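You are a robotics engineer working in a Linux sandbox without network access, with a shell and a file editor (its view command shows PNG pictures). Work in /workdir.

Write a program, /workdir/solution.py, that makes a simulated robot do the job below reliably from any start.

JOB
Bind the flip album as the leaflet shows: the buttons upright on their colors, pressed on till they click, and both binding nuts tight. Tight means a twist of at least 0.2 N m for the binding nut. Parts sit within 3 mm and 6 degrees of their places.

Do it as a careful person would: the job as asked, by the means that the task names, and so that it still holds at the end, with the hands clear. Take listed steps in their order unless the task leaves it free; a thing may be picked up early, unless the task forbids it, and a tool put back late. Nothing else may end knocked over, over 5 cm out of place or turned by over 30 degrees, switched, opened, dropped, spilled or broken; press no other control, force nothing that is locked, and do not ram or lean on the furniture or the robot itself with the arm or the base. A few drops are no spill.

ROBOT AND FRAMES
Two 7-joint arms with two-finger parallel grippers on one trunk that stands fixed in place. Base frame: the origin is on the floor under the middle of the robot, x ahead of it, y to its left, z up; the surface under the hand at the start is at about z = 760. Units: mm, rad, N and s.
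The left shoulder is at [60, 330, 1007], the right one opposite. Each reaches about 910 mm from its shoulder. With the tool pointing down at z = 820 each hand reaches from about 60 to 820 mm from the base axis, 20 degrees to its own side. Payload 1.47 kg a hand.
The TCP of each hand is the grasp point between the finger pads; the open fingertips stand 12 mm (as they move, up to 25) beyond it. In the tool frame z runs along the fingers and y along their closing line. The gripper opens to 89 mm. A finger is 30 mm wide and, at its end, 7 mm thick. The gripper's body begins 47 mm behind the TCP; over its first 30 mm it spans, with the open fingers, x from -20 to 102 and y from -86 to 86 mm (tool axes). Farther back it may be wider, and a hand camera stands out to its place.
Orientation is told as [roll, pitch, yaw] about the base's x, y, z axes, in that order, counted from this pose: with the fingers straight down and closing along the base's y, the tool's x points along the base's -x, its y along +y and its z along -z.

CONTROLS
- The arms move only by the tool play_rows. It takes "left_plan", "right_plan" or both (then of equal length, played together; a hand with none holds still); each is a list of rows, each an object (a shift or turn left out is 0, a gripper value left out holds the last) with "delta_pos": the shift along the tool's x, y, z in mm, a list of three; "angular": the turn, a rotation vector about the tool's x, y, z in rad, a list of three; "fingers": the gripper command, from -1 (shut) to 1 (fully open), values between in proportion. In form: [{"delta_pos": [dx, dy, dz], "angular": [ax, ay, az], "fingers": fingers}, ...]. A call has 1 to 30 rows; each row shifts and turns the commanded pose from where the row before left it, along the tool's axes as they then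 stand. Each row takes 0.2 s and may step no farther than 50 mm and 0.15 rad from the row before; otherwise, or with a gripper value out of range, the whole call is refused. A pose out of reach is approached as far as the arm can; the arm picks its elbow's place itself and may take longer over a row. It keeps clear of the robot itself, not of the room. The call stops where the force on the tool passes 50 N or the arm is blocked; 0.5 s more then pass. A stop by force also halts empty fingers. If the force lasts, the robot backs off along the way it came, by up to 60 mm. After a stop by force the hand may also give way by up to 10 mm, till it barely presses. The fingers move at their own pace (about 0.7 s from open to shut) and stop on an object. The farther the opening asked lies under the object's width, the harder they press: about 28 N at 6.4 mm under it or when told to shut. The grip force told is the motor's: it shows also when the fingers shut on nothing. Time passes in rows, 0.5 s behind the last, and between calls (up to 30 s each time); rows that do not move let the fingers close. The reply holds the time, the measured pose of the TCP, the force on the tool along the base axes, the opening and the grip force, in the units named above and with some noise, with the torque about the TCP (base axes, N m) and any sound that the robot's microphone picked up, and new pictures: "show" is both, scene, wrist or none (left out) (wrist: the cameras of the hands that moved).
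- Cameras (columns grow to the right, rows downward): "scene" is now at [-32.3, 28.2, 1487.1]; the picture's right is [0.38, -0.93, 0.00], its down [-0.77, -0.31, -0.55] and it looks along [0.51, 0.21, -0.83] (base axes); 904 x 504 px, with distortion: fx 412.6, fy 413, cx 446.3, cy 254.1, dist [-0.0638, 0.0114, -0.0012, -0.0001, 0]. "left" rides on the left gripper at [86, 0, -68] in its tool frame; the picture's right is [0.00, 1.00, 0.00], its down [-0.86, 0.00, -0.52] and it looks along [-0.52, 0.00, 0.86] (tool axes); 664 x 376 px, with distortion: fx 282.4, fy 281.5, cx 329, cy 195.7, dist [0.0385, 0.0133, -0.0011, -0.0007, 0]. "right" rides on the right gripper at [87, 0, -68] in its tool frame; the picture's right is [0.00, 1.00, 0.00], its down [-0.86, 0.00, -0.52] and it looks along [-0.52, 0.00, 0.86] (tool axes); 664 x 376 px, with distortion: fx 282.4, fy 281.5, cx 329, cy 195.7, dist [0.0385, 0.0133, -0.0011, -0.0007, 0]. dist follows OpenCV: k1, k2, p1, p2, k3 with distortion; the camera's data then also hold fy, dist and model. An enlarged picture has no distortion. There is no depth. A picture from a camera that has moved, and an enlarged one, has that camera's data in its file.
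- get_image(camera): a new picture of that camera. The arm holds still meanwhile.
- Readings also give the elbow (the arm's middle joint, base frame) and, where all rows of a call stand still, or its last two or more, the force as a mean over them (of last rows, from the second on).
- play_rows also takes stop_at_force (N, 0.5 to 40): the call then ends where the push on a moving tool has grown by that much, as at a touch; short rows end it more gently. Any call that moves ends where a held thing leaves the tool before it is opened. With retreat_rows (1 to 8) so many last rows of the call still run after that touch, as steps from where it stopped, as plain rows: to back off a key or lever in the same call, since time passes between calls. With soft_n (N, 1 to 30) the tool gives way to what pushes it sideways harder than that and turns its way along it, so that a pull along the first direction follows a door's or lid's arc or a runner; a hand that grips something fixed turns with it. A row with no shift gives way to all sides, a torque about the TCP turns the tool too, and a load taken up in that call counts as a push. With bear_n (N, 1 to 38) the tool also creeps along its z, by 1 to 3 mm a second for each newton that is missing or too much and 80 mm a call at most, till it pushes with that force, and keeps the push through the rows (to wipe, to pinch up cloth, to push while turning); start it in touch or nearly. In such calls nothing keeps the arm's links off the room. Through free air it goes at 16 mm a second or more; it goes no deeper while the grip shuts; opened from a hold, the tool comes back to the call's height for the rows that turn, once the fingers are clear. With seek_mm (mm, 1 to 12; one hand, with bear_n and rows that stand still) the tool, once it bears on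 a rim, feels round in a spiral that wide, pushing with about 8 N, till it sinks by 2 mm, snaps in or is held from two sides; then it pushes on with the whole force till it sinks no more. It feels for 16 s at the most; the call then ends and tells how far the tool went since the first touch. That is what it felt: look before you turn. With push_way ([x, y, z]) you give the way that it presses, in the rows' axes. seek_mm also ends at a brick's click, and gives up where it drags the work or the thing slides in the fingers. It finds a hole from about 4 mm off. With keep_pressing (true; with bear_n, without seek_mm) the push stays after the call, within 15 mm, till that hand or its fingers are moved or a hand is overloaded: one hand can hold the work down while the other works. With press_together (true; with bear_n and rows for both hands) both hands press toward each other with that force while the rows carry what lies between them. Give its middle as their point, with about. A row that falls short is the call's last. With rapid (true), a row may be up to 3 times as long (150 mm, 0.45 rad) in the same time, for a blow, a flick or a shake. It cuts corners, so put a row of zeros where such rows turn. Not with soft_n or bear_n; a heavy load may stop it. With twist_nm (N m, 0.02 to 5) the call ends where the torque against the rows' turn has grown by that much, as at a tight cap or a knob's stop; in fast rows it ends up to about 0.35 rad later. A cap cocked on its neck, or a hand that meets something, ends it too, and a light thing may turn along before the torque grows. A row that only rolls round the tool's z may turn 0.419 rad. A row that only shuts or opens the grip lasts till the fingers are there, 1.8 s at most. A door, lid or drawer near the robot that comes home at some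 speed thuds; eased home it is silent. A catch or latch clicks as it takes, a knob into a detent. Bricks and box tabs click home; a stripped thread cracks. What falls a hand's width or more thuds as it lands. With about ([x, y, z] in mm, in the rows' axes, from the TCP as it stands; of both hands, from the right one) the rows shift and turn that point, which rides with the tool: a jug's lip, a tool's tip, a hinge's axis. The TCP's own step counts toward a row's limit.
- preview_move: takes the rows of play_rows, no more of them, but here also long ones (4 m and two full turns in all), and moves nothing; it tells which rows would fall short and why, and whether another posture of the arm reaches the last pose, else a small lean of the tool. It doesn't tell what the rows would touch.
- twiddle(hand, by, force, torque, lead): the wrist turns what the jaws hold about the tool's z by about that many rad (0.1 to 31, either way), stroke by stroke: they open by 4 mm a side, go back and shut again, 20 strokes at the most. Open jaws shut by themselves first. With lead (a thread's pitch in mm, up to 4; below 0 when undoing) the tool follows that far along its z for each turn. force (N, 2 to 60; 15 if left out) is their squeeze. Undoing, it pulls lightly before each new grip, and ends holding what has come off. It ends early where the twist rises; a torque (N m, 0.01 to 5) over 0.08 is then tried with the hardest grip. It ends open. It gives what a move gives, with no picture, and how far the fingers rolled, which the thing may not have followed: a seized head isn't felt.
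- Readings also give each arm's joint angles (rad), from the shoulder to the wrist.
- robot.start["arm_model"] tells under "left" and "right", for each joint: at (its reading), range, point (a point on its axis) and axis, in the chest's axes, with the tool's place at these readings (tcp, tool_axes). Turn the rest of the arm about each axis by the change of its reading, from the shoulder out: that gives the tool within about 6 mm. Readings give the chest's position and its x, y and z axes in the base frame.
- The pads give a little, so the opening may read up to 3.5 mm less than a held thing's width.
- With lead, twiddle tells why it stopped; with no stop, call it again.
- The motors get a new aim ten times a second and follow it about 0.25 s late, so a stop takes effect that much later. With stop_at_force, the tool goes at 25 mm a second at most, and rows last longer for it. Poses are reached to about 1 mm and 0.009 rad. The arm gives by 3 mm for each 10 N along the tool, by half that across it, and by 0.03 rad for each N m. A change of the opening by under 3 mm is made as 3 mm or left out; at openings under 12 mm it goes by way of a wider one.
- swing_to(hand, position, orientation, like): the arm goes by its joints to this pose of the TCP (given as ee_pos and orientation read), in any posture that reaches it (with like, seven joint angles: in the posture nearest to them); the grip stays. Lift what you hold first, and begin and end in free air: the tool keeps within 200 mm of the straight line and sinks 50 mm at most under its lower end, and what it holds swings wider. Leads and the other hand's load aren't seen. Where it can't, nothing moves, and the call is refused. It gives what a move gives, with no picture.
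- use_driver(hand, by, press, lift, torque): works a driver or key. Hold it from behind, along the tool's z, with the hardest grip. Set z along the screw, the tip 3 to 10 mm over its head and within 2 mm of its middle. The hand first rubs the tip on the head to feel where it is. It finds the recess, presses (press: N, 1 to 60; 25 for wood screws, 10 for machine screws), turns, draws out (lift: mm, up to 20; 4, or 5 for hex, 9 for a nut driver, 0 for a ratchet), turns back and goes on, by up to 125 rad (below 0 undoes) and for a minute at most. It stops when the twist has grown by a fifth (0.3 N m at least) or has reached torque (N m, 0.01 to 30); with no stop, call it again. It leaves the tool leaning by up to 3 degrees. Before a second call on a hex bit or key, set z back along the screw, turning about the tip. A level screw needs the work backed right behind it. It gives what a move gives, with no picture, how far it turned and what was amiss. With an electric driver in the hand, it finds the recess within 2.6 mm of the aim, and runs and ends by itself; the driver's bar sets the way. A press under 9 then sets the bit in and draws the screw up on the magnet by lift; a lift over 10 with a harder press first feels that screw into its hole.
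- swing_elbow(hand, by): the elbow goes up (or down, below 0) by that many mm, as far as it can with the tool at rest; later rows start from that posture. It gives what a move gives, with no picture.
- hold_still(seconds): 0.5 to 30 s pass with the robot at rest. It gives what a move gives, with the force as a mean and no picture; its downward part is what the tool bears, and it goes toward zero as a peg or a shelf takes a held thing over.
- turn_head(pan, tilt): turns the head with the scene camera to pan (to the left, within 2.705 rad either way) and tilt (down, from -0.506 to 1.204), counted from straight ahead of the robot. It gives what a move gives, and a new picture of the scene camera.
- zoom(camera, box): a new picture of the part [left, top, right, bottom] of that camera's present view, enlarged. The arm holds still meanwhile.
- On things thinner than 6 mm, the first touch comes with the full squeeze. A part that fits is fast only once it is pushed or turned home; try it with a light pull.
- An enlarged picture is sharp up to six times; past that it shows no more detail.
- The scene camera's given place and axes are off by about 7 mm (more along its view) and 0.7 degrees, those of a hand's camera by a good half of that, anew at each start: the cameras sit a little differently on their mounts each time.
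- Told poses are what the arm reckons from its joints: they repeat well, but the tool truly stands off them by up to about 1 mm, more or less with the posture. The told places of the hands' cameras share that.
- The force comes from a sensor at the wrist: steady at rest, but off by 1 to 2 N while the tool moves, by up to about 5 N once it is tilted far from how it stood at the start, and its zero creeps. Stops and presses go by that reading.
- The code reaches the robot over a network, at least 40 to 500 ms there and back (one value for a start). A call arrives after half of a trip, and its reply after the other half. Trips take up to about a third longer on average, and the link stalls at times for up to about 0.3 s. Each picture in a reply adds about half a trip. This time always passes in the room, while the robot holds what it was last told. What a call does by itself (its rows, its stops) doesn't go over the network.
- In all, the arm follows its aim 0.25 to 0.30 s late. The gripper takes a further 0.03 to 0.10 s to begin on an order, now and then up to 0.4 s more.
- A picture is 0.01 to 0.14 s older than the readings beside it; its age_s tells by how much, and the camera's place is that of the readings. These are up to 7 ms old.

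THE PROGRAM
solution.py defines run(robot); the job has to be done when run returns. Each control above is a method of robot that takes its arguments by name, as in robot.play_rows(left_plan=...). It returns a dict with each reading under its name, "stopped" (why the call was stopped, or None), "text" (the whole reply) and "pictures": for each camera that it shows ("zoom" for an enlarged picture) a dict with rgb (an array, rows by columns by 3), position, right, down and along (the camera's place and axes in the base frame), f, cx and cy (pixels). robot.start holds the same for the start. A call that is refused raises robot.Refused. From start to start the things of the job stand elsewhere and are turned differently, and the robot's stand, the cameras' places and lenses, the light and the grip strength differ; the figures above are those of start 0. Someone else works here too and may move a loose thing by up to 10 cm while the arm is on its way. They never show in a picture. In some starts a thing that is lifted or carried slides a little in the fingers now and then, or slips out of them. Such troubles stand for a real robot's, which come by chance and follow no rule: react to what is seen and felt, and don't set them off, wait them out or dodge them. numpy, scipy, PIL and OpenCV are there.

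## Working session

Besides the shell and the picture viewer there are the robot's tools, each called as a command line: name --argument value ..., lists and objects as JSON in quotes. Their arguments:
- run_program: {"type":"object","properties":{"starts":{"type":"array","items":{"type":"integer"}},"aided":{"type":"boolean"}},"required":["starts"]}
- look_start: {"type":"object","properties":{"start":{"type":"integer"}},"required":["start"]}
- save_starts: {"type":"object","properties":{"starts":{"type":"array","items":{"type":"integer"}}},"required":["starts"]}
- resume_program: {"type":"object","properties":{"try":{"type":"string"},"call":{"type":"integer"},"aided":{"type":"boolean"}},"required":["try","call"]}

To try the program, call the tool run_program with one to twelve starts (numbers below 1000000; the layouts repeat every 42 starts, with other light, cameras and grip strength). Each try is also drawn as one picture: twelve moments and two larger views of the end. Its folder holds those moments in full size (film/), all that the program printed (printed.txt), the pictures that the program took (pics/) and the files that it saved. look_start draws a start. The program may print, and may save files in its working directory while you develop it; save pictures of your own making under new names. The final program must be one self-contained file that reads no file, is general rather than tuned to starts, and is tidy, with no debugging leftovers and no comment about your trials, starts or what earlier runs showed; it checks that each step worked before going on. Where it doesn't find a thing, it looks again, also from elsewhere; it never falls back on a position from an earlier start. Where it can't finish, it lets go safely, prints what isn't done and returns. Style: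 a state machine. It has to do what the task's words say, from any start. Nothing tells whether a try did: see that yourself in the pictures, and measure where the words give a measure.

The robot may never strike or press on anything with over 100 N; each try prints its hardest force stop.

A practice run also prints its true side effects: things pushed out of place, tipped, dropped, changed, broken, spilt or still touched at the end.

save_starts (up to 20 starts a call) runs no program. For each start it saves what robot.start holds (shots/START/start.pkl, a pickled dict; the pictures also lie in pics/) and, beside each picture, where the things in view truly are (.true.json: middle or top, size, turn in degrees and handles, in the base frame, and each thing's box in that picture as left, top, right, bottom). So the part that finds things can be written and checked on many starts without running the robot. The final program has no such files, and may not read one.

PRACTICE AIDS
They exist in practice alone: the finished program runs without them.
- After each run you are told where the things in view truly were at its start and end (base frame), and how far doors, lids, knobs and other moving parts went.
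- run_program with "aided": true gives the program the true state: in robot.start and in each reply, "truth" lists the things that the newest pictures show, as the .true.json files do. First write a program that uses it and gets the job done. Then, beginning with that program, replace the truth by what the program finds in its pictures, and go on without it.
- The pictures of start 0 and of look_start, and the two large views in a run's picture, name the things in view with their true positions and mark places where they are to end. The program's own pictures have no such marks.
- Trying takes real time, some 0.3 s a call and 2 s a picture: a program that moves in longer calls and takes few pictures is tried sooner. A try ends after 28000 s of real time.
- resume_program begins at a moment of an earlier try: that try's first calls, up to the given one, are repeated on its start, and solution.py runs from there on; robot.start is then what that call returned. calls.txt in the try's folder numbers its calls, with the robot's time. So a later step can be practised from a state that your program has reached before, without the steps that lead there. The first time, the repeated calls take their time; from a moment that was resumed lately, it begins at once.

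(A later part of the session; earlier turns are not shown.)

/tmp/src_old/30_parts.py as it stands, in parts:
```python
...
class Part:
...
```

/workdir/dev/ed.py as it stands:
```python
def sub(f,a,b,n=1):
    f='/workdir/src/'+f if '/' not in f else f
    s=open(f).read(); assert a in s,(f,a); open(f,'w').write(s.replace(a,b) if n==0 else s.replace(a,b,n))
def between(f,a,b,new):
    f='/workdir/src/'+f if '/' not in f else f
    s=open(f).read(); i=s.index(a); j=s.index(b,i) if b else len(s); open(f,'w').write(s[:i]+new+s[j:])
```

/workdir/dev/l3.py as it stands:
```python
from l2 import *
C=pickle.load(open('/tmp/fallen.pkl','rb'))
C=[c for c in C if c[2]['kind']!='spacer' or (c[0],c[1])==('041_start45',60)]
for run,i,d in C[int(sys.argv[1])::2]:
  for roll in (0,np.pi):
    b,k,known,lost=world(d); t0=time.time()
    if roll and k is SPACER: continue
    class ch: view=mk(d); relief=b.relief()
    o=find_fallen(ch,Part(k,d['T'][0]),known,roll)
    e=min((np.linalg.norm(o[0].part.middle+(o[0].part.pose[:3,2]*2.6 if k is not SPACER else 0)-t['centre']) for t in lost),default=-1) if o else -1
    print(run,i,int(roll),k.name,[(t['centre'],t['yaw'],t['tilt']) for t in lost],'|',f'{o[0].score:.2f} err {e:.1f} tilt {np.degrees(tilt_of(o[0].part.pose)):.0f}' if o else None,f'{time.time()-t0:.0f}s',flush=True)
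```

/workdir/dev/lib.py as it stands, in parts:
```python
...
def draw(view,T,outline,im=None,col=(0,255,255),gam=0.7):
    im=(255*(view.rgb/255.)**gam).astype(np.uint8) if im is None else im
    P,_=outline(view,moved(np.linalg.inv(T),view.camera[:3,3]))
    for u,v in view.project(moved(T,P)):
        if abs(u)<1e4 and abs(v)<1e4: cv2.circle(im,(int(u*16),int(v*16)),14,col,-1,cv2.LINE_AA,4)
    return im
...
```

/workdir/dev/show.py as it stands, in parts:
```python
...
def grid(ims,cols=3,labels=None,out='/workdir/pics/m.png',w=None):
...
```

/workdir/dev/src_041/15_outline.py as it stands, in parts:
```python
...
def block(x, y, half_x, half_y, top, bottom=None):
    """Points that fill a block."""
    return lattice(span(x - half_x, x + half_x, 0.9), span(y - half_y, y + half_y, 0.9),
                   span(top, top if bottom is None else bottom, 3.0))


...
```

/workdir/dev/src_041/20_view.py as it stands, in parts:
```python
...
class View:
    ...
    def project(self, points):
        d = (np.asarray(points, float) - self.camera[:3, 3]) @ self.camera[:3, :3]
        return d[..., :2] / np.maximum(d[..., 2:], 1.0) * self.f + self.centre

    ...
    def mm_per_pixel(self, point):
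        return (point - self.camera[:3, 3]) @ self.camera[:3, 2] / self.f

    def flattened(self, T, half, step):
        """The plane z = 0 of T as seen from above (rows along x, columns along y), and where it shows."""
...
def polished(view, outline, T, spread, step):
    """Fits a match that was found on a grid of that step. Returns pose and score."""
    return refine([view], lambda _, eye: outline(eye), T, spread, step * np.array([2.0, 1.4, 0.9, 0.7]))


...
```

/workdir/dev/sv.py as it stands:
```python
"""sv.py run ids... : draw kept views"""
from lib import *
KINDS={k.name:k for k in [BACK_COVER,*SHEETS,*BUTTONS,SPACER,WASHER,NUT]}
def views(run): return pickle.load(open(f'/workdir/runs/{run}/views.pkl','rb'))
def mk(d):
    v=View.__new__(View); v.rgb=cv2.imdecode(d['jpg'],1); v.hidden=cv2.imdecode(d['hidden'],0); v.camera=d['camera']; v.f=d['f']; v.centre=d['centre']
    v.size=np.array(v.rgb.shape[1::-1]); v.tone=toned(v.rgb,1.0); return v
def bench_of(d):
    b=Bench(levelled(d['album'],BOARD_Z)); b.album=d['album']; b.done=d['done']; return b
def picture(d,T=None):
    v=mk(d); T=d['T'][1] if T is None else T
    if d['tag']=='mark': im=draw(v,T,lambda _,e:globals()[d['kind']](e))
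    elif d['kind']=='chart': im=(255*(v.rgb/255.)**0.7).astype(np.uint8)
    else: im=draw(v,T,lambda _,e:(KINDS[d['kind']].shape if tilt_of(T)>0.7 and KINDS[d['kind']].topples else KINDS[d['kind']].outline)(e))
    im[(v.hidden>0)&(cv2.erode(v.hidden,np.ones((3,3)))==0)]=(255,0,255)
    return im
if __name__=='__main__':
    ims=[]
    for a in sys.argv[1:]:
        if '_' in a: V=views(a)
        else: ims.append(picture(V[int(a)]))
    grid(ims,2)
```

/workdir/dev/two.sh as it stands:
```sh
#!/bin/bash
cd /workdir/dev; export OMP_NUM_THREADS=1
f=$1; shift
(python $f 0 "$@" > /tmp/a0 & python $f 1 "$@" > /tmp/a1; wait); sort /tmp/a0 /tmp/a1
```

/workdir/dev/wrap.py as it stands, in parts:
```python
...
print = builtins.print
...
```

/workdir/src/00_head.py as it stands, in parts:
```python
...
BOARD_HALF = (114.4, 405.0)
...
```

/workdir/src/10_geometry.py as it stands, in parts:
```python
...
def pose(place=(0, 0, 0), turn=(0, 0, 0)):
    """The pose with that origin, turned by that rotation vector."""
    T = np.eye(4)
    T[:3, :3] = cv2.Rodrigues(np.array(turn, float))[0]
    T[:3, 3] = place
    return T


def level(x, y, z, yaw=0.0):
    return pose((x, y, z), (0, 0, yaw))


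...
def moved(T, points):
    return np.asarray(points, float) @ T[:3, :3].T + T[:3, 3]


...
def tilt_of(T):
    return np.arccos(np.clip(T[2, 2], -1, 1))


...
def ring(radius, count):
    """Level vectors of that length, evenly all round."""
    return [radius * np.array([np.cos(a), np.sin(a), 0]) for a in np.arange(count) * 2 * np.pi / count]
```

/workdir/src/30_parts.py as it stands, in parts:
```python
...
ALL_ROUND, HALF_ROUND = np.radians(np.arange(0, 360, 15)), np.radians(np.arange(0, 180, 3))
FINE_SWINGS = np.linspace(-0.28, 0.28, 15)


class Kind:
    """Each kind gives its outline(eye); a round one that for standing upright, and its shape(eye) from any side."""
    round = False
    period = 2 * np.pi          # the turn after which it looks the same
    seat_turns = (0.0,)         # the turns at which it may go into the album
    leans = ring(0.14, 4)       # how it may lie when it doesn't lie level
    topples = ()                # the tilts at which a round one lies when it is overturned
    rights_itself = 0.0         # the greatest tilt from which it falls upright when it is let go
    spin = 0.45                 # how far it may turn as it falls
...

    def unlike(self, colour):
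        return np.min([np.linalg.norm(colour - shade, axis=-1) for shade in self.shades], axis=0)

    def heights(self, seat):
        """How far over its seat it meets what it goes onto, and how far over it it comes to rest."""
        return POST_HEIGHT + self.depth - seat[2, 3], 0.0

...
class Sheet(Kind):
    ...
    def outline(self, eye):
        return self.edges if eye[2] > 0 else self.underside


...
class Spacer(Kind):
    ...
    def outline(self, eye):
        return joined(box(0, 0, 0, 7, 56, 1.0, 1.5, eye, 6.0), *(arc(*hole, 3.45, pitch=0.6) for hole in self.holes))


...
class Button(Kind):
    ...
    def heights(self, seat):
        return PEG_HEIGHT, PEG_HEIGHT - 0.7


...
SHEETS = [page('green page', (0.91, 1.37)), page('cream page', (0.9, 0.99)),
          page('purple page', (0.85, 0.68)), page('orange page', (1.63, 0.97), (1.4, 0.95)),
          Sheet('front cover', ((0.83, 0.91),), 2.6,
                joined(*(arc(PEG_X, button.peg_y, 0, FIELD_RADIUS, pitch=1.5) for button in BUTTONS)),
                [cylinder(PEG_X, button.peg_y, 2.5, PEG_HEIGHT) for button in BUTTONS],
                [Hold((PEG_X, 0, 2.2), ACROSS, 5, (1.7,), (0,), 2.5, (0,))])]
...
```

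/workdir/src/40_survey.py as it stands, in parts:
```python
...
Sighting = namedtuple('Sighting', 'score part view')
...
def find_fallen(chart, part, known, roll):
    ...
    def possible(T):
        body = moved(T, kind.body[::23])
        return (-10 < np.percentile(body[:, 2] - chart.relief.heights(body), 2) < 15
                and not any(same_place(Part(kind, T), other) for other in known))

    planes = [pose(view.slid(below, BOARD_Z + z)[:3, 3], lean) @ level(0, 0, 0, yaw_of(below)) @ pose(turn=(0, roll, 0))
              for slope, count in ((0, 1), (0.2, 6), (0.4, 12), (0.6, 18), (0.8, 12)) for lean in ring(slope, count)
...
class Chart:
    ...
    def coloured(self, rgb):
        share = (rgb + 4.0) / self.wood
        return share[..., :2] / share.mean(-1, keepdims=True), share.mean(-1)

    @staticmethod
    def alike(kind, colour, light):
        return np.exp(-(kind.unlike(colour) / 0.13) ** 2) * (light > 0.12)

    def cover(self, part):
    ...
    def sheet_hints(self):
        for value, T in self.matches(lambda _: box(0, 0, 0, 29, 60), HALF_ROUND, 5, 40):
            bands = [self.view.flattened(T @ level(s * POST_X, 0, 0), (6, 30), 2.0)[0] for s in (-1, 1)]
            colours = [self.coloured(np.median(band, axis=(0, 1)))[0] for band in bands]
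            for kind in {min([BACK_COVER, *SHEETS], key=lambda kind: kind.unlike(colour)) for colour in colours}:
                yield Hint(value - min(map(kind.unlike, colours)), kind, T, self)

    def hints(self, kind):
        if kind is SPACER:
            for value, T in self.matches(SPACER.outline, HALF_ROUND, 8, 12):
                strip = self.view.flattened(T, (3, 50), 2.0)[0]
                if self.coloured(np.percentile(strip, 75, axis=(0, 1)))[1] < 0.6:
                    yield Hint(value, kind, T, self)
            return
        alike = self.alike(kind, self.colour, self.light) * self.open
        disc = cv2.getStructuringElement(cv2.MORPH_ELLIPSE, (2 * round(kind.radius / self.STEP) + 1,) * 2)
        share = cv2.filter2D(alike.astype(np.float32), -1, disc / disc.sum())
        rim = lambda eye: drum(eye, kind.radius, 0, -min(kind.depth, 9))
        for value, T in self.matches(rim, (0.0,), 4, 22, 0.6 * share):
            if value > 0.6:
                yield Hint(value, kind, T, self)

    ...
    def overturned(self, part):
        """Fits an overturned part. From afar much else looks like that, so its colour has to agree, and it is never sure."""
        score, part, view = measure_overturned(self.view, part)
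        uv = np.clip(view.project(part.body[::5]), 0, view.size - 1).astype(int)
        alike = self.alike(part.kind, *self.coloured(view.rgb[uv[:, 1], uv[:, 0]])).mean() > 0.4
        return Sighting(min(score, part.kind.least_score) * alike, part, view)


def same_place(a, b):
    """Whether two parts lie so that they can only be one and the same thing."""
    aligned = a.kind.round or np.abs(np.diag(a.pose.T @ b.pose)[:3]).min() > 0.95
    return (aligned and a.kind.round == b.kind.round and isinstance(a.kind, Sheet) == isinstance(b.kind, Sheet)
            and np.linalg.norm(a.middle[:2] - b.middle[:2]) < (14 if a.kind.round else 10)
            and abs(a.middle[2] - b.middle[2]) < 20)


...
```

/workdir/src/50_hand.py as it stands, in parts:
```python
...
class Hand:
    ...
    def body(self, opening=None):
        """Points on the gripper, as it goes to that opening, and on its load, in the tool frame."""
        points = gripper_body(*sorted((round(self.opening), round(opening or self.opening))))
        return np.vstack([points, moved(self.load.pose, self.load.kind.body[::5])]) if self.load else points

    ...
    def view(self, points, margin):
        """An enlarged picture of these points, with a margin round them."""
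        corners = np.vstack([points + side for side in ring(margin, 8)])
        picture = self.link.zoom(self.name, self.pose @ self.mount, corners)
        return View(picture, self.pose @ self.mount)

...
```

```bash
cd /workdir/dev; export OMP_NUM_THREADS=1; python - <<'E'
from l2 import *
V=views('041_start61'); ims=[]
for i in (82,85,106,87,88):
    d=V[i]; v=mk(d); k=SHEETS[-1]; c=np.array([459,220,777.])
    best=[]
    for lean in ring(0.42,12):
        U=pose(c,lean)@level(0,0,0,np.radians(-7))@pose(turn=(0,np.pi,0))
        U,s=polished(v,k.outline,U,(6,6,12,.15,.15,.1),2.5); U,s=polished(v,k.outline,U,k.spread,0.8); best.append((s,U))
    s,U=max(best,key=lambda b:b[0]); print(i,s,U[:3,3],np.degrees(tilt_of(U)),U[:3,2])
    flat,_=v.flattened(U@level(0,0,-2.6),(22,50),2); b=bench_of(d); bare,sh=v.flattened(b.board,np.array(BOARD_HALF)-5,4.); wood=np.median(bare[sh],0)+4
    share=(np.median(flat,(0,1))+4)/wood; print('  ',share/share.mean(),share.mean(),flat.std((0,1)))
    u=v.project(c); r=int(90/v.mm_per_pixel(c))
    for im in ((255*(v.rgb/255.)**0.7).astype(np.uint8),draw(v,U,lambda _,e:k.outline(e))):
        ims.append(cv2.resize(cv2.getRectSubPix(im,(2*r,2*r),tuple(map(float,u))),(380,380),interpolation=cv2.INTER_CUBIC))
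grid(ims[:8],4)
E
```

```text
82 0.6171935752586082 [460.26 221.1  785.46] 162.33498567361482 [ 0.25 -0.17 -0.95]
   [1.03 0.97 1.  ] 0.502473889958574 [14.01  9.61  5.49]
85 0.599394268459744 [459.38 220.14 779.22] 157.81468128604706 [-0.37  0.05 -0.93]
   [1.   0.97 1.02] 0.6873770703933747 [19.29 13.55  8.04]
106 0.7513762580023872 [453.64 219.65 785.1 ] 158.5967828712155 [-0.36  0.03 -0.93]
   [1.02 0.99 0.99] 0.8453429051158109 [9.85 6.97 3.81]
87 0.7857638465033637 [453.52 219.63 785.25] 158.59081726412657 [-0.36  0.03 -0.93]
   [1.03 0.99 0.98] 0.7514527580114438 [9.81 7.   3.81]
88 0.7481938114872685 [453.52 219.63 785.28] 158.5861461352087 [-0.36  0.03 -0.93]
   [1.02 0.99 0.99] 0.8476615460708153 [9.84 6.98 3.77]
```

View /workdir/pics/m.png

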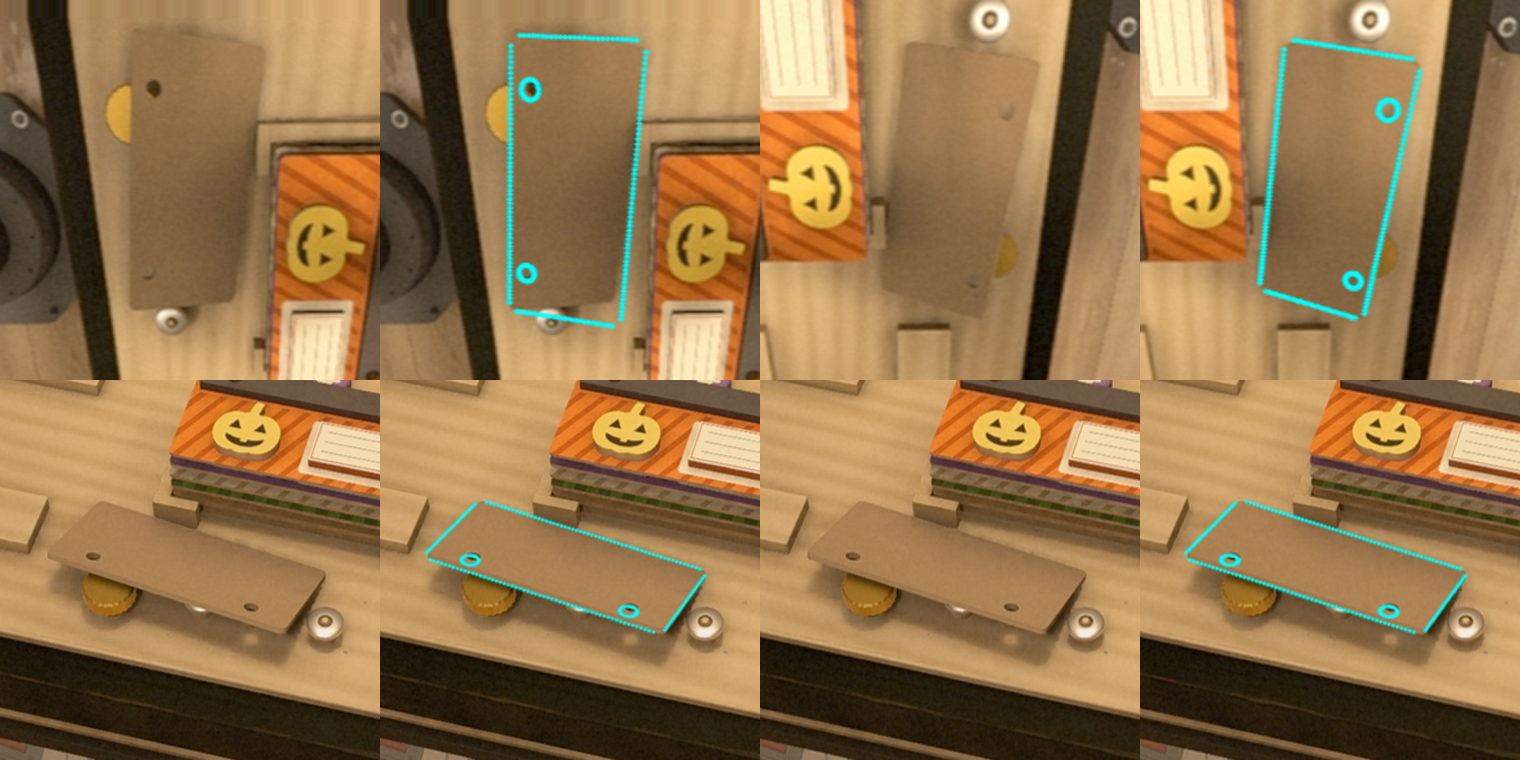

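```bash
cd /workdir; export OMP_NUM_THREADS=1; grep -n 'unlike\|alike' src/*.py; PYTHONPATH=dev python - <<'E'
from ed import *
S='40_survey.py'; P='30_parts.py'
between(P,"    def unlike(self, colour):","    def heights(self, seat):","")
sub(P,"class Kind:",'''def unlike(shades, colour):
    return np.min([np.linalg.norm(colour - shade, axis=-1) for shade in shades], axis=0)


class Kind:''')
sub(P,"FINE_SWINGS = np.linspace(-0.28, 0.28, 15)\n","FINE_SWINGS = np.linspace(-0.28, 0.28, 15)\nBARE_CARD = ((1.02, 0.99),)     # the colour of a sheet's underside\n")
sub(S,"""    def alike(kind, colour, light):
        return np.exp(-(kind.unlike(colour) / 0.13) ** 2) * (light > 0.12)
""",'''    def alike(shades, colour, light):
        return np.exp(-(unlike(shades, colour) / 0.13) ** 2) * (light > 0.12)

    def likeness(self, shades, points):
        """The share of these points that show in one of these colours."""
        uv = np.clip(self.view.project(points), 0, self.view.size - 1).astype(int)
        return self.alike(shades, *self.coloured(self.view.rgb[uv[:, 1], uv[:, 0]])).mean()
''')
sub(S,"key=lambda kind: kind.unlike(colour))","key=lambda kind: unlike(kind.shades, colour))")
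sub(S,"min(map(kind.unlike, colours))","min(unlike(kind.shades, colour) for colour in colours)")
sub(S,"self.alike(kind, self.colour","self.alike(kind.shades, self.colour")
between(S,"        uv = np.clip(view.project(part.body[::5])","        return Sighting(min(score, part.kind.least_score) * alike","        alike = self.likeness(part.kind.shades, part.body[::5]) > 0.4\n")
sub(S,"""                and not any(same_place(Part(kind, T), other) for other in known))
""","""                and not any(same_place(Part(kind, T), other) for other in known)
                and (not roll or chart.likeness(BARE_CARD, moved(T, block(0, 0, 22, 50, 0)[::23])) > 0.8))
""")
E
sed -i 's/class ch: view=mk(d); relief=b.relief()/ch=Chart(mk(d),b.relief(),(0,0,11),(170,170))/; s/for roll in (0,np.pi)/for roll in (np.pi,)/' dev/l3.py; dev/two.sh l3.py
```

```text
src/30_parts.py:41:    def unlike(self, colour):
src/40_survey.py:197:    def alike(kind, colour, light):
src/40_survey.py:198:        return np.exp(-(kind.unlike(colour) / 0.13) ** 2) * (light > 0.12)
src/40_survey.py:215:            for kind in {min([BACK_COVER, *SHEETS], key=lambda kind: kind.unlike(colour)) for colour in colours}:
src/40_survey.py:216:                yield Hint(value - min(map(kind.unlike, colours)), kind, T, self)
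src/40_survey.py:225:        alike = self.alike(kind, self.colour, self.light) * self.open
src/40_survey.py:227:        share = cv2.filter2D(alike.astype(np.float32), -1, disc / disc.sum())
src/40_survey.py:249:        alike = self.alike(part.kind, *self.coloured(view.rgb[uv[:, 1], uv[:, 0]])).mean() > 0.4
src/40_survey.py:250:        return Sighting(min(score, part.kind.least_score) * alike, part, view)
040_start45 12 3 green page [([380.0, 264.0, 782.0], -90.0, 25)] | None 15s
040_start46 68 3 front cover [([462.0, 319.0, 801.0], -92.0, 30)] | None 16s
040_start47 31 3 cream page [([583.0, 128.0, 787.0], -89.0, 38)] | None 15s
040_start50 24 3 cream page [([463.0, 350.0, 786.0], -91.0, 7)] | None 16s
040_start50 75 3 front cover [([477.0, 224.0, 832.0], -89.0, 20)] | None 15s
040_start51 18 3 green page [([366.0, 277.0, 782.0], -83.0, 22)] | None 15s
040_start51 22 3 green page [([366.0, 277.0, 782.0], -83.0, 22)] | None 15s
040_start7 47 3 purple page [([525.0, -10.0, 793.0], -91.0, 22)] | None 15s
040_start7 77 3 front cover [([584.0, 91.0, 799.0], -89.0, 24)] | 0.64 err 59.7 tilt 154 15s
041_start45 36 3 purple page [([376.0, 187.0, 787.0], -92.0, 39)] | None 16s
041_start54 40 3 cream page [([534.0, 236.0, 787.0], -93.0, 37)] | None 16s
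041_start54 45 3 cream page [([534.0, 236.0, 787.0], -93.0, 37)] | None 16s
041_start58 58 3 orange page [([461.0, 174.0, 786.0], -79.0, 34)] | None 15s
041_start58 63 3 orange page [([461.0, 174.0, 786.0], -79.0, 34)] | None 15s
041_start60 66 3 orange page [([463.0, 205.0, 789.0], -80.0, 44)] | None 16s
041_start60 71 3 orange page [([463.0, 205.0, 789.0], -80.0, 44)] | None 15s
041_start61 26 3 green page [([476.0, 228.0, 790.0], -90.0, 3)] | None 16s
041_start61 31 3 green page [([476.0, 228.0, 790.0], -90.0, 3)] | None 16s
041_start61 82 3 front cover [([459.0, 220.0, 777.0], -97.0, 156)] | 0.62 err 1.9 tilt 165 16s
041_start61 85 3 front cover [([459.0, 220.0, 777.0], -97.0, 156)] | None 16s
```

```bash
cd /workdir; ls; wc -l src/*; cat build.sh; ls dev | head -100
```

```text
build.sh
dev
pics
runs
shots
solution.py
src
start0
    74 src/00_head.py
    66 src/10_geometry.py
    93 src/15_outline.py
   182 src/20_view.py
   245 src/30_parts.py
   104 src/35_bench.py
   298 src/40_survey.py
   336 src/50_hand.py
   170 src/60_plan.py
   545 src/70_job.py
  2113 total
#!/bin/bash
cd /workdir
cat src/[0-9]*.py > solution.py
[ "$1" = final ] || cat dev/wrap.py >> solution.py
python -c "import ast;ast.parse(open('solution.py').read())"
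b1.py
base.py
c1.py
c2.py
c3.py
c4.py
c5.py
c6.py
calib_joint.pkl
calib_page.pkl
coax.py
drops.py
e0.npy
e_cam.npy
e_ee.npy
ed.py
exp_drop.py
exp_flip.py
exp_nut.py
exp_off.py
exp_reach.py
exp_skew.py
exp_tilt.py
f1.py
fit0.py
g1.py
h1.py
h2.py
ins.py
k1.py
l1.py
l2.py
l3.py
l4.py
l5.py
l6.py
l7.py
l8.py
lg.sh
lib.py
mont.py
n1.py
n2.py
n3.py
nuth.py
o1.py
o2.py
o3.py
ortho.py
p0.py
p1.py
p2.py
p3.py
p4.py
p5.py
phys.py
phys0.py
phys2.py
phys3.py
phys4.py
phys5.py
phys6.py
s1.py
s2.py
s3.py
s4.py
sc.py
show.py
slides.py
src_033
src_034
src_039
src_040pre
src_041
sum.py
sv.py
t1.py
t2.py
t3.py
t4.py
t5.py
t6.py
tt.py
two.sh
u1.py
u2.py
u3.py
u4.py
u5.py
u6.py
u7.py
u8.py
u9.py
v1.py
v2.py
v3.py
v4.py
v5.py
v6.py
v7.py
```

```bash
cd /workdir; cat src/00_head.py src/10_geometry.py src/15_outline.py
```

```text
"""Binds the flip album as its leaflet shows.

The head camera finds the board and the parts on and round it. Each part is then measured with a hand
camera, picked up, measured again in the fingers, and put in its place under force control; a look at
the album confirms each step. A part that lies badly or out of the placing hand's reach is first set
down on a free spot of the board. Units: mm, rad, N and N m; poses are 4 x 4 matrices in the base frame.
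"""
from collections import Counter, namedtuple
from contextlib import suppress
from functools import lru_cache
from itertools import combinations, islice, product

import cv2
import numpy as np
from scipy.ndimage import maximum_filter1d
from scipy.spatial import cKDTree
from scipy.spatial.transform import Rotation

# The workplace
TABLE_Z = 760.0
BOARD_HALF = (114.4, 405.0)
BOARD_DEPTH = 6.0
BOARD_Z = TABLE_Z + BOARD_DEPTH
RISER_Z = BOARD_Z + 9           # pages, spacers and washers are laid out on risers
RAIL_Y = 30.0                   # those of the spacers are two rails, this far to either side
CLUTTER_Z = TABLE_Z + 11        # the top of the flat things that lie on the table
WALL_X = BOARD_HALF[0] + 40     # this far behind the board's middle things stand that lean away from it
WALL_SLOPE, WALL_GAPS = 0.3, 40.0  # and between them there are gaps that deep

# The album, whose frame lies in the middle of the back cover's top face, with x toward the posts
ALBUM_Z = BOARD_Z + 14.8
POST_X, POST_Y, POST_HEIGHT = 20.0, 40.0, 53.1
PEG_X, PEG_HEIGHT, FIELD_RADIUS = -13.0, 4.4, 12.42
THREAD_PITCH, THREAD_LENGTH, NUT_TEETH = 1.0, 8.8, 24
NUT_ENTRY = 2.6                 # how far a nut slides over its post before the thread begins
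NUT_RUN = 18.0                  # how far a nut is run down at a time
NUT_TWIST, LEAST_TWIST = 0.28, 0.23  # the twist that a nut is given, and the least that counts as tight

# The robot
SHOULDER = np.array([60.0, 330.0, 1007.0])
WRIST_LENGTH, SHOULDER_OFFSET, ARM_LENGTH = 247.0, 76.0, 630.0
MAX_ROLL = 2.7                  # of the last joint, either way
LOW_ELBOW = -0.7                # the second joint's angle under which reaching out would wind the shoulder round
POSTURE = (0.0, -0.7, -0.45, 2.18, -0.3, 1.5)  # of the first six joints at rest
GIVE = 0.5                      # of the arm along the tool, in mm for each N
FULL_OPENING, LOOKING_OPENING, TIP_OPENING = 89.0, 70.0, 10.0
CAMERA_PLACE, CAMERA_TILT = (86.5, 0, -67.5), 0.544
UP = np.array([0.0, 0.0, 1.0])
DOWN = np.diag([-1.0, 1.0, -1.0, 1.0])
PARK = np.array([330.0, 540.0, 1060.0])

# Handling
SQUEEZE, RELEASE = 7.0, 4.0     # the opening asked under a part's width to hold it, and over it to let go
CLEARANCE = 10.0                # over everything on the way
LOWEST_TRAVEL = BOARD_Z + 26
MOST_TOOL_TILT, MOST_LEAN = 0.7, 1.25  # as it picks a part up, and as it sets one down
MOST_DROP, RIGHTING_DROP = 3.0, 12.0   # how far over the ground it lets go of a part, and of an overturned one
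MOST_SKEW = 0.04                # of a button that counts as upright
TOUCH, PUSH, PRESS = 3.0, 8.0, 28.0
MAKESHIFT = 10                  # the penalty of a hold that is only used when there is no other way
MAX_SETBACKS, MAX_RELAYS = 14, 10      # in one step of the leaflet

# Pictures
FAINTEST_EDGE, FAIR_EDGE, CLEAR_EDGE = 0.8, 3.0, 5.0


class Setback(Exception):
    """Something went otherwise than planned."""


class OutOfSight(Setback):
    """No hand camera can be brought to a place."""


# ---------------------------------------------------------------- poses (4 x 4, mm and rad)

def pose(place=(0, 0, 0), turn=(0, 0, 0)):
    """The pose with that origin, turned by that rotation vector."""
    T = np.eye(4)
    T[:3, :3] = cv2.Rodrigues(np.array(turn, float))[0]
    T[:3, 3] = place
    return T


def level(x, y, z, yaw=0.0):
    return pose((x, y, z), (0, 0, yaw))


def shifted(T, by):
    return pose(by) @ T


def turned(T, pivot, turn):
    return pose(pivot, turn) @ shifted(T, -pivot)


def moved(T, points):
    return np.asarray(points, float) @ T[:3, :3].T + T[:3, 3]


def turn_of(T):
    return Rotation.from_matrix(T[:3, :3]).as_rotvec()


def yaw_of(T):
    """The turn about the vertical that is left once the lean of a z-up pose is taken out."""
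    return np.arctan2(T[1, 0] - T[0, 1], T[0, 0] + T[1, 1])


def lean_of(T):
    """The level rotation vector that tips the vertical onto the pose's z."""
    return turn_of(T @ pose(turn=(0, 0, -yaw_of(T))))


def tilt_of(T):
    return np.arccos(np.clip(T[2, 2], -1, 1))


def wrapped(angle):
    return (angle + np.pi) % (2 * np.pi) - np.pi


def apart(A, B):
    """The level distance between two poses."""
    return np.hypot(*(A[:2, 3] - B[:2, 3]))


def levelled(T, z=None):
    return level(T[0, 3], T[1, 3], T[2, 3] if z is None else z, yaw_of(T))


def raised(T, by):
    return shifted(T, (0, 0, by))


def ring(radius, count):
    """Level vectors of that length, evenly all round."""
    return [radius * np.array([np.cos(a), np.sin(a), 0]) for a in np.arange(count) * 2 * np.pi / count]


# ---------------------------------------------------------------- outlines (points, tangents) and solids

def joined(*outlines):
    return tuple(np.vstack(group) for group in zip(*outlines))


def line(a, b, pitch=2.0):
    a, b = np.array(a, float), np.array(b, float)
    length = np.linalg.norm(b - a)
    n = max(1, round(length / pitch))
    return a + (np.arange(n)[:, None] + 0.5) / n * (b - a), np.tile((b - a) / length, (n, 1))


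def polygon(corners, pitch=0.55):
    points = np.array([(*map(float, corner.split(',')), 0) for corner in corners.split()])
    return joined(*(line(a, b, pitch) for a, b in zip(points, np.roll(points, 1, 0))))


def arc(x, y, z, radius, middle=0.0, half=np.pi, pitch=1.0):
    n = max(6, round(2 * half * radius / pitch))
    a = middle + half * (2 * (np.arange(n) + 0.5) / n - 1)
    return (np.c_[x + radius * np.cos(a), y + radius * np.sin(a), np.full(n, z)],
            np.c_[-np.sin(a), np.cos(a), np.zeros(n)])


def box(x, y, z, half_x, half_y, corner=3.0, pitch=2.0, eye=None, depth=0.0):
    """A level rectangle; with eye and depth, the silhouette of the block under it."""
    sides = []
    for s in (-1, 1):
        zx, zy = (z - depth * (eye is not None and s * (eye[k] - (x, y)[k]) > (half_x, half_y)[k]) for k in (0, 1))
        sides += [line((x + s * half_x, y - half_y + corner, zx), (x + s * half_x, y + half_y - corner, zx), pitch),
                  line((x - half_x + corner, y + s * half_y, zy), (x + half_x - corner, y + s * half_y, zy), pitch)]
    return joined(*sides)


def facing(eye, x, y, radius):
    """The middle and the half width (angles) of the side of an upright cylinder that shows from eye."""
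    away = np.hypot(eye[0] - x, eye[1] - y)
    return np.arctan2(eye[1] - y, eye[0] - x), np.arccos(min(0.99, radius / max(away, 1e-6)))


def flanks(eye, x, y, top, bottom, radius):
    """The two lines that bound an upright cylinder as seen from eye."""
    toward, half = facing(eye, x, y, radius)
    spots = [(x + radius * np.cos(toward + s * half), y + radius * np.sin(toward + s * half)) for s in (-1, 1)]
    return joined(*(line((*spot, top), (*spot, bottom), 1.0) for spot in spots))


def drum(eye, radius, top, bottom):
    """The silhouette of a cylinder about the z axis."""
    toward, half = facing(eye, 0, 0, radius)
    rims = [arc(0, 0, z, radius, toward + np.pi, np.pi - half) if shown else arc(0, 0, z, radius, toward, half)
            for z, shown in ((top, eye[2] > top), (bottom, eye[2] < bottom))]
    return joined(*rims, flanks(eye, 0, 0, top, bottom, radius))


def knurl(z, radius, middle=0.0, half=np.pi):
    """A toothed rim about the z axis."""
    a = np.arange(2 * NUT_TEETH + 1) * np.pi / NUT_TEETH
    corners = radius * (1 - 0.045 * (np.arange(len(a)) % 2))[:, None] * np.c_[np.cos(a), np.sin(a), 0 * a] + (0, 0, z)
    sides, shown = np.diff(corners, axis=0), np.abs(wrapped(a[1:] - middle)) <= half
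    return (corners[:-1] + sides / 2)[shown], (sides / np.linalg.norm(sides, axis=1, keepdims=True))[shown]


def unhidden(outline, eye, drums, ways=(1,)):
    """What shows of an outline from eye past these cylinders (radius, top, bottom) about the z axis.
    With ways (1, -1), what stands in front of them is left out as well: their silhouette remains."""
    points, tangents = outline
    rays = (eye - points) / np.linalg.norm(eye - points, axis=1, keepdims=True)
    x, y, z = (points + np.outer(ways, np.r_[0.6, span(1.3, 26, 1.5)]).reshape(-1, 1, 1) * rays).T
    hidden = np.any([(np.hypot(x, y) < radius) & (z < top) & (z > bottom) for radius, top, bottom in drums], axis=(0, 2))
    return points[~hidden], tangents[~hidden]


def span(low, high, pitch):
    return np.linspace(low, high, int(np.ceil(abs(high - low) / pitch)) + 1)


def lattice(xs, ys, zs):
    return np.stack(np.meshgrid(xs, ys, zs), -1).reshape(-1, 3)


def block(x, y, half_x, half_y, top, bottom=None):
    """Points that fill a block."""
    return lattice(span(x - half_x, x + half_x, 0.9), span(y - half_y, y + half_y, 0.9),
                   span(top, top if bottom is None else bottom, 3.0))


def cylinder(x, y, radius, top, bottom=None):
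    points = block(x, y, radius, radius, top, bottom)
    return points[np.hypot(points[:, 0] - x, points[:, 1] - y) <= radius + 0.2]
```

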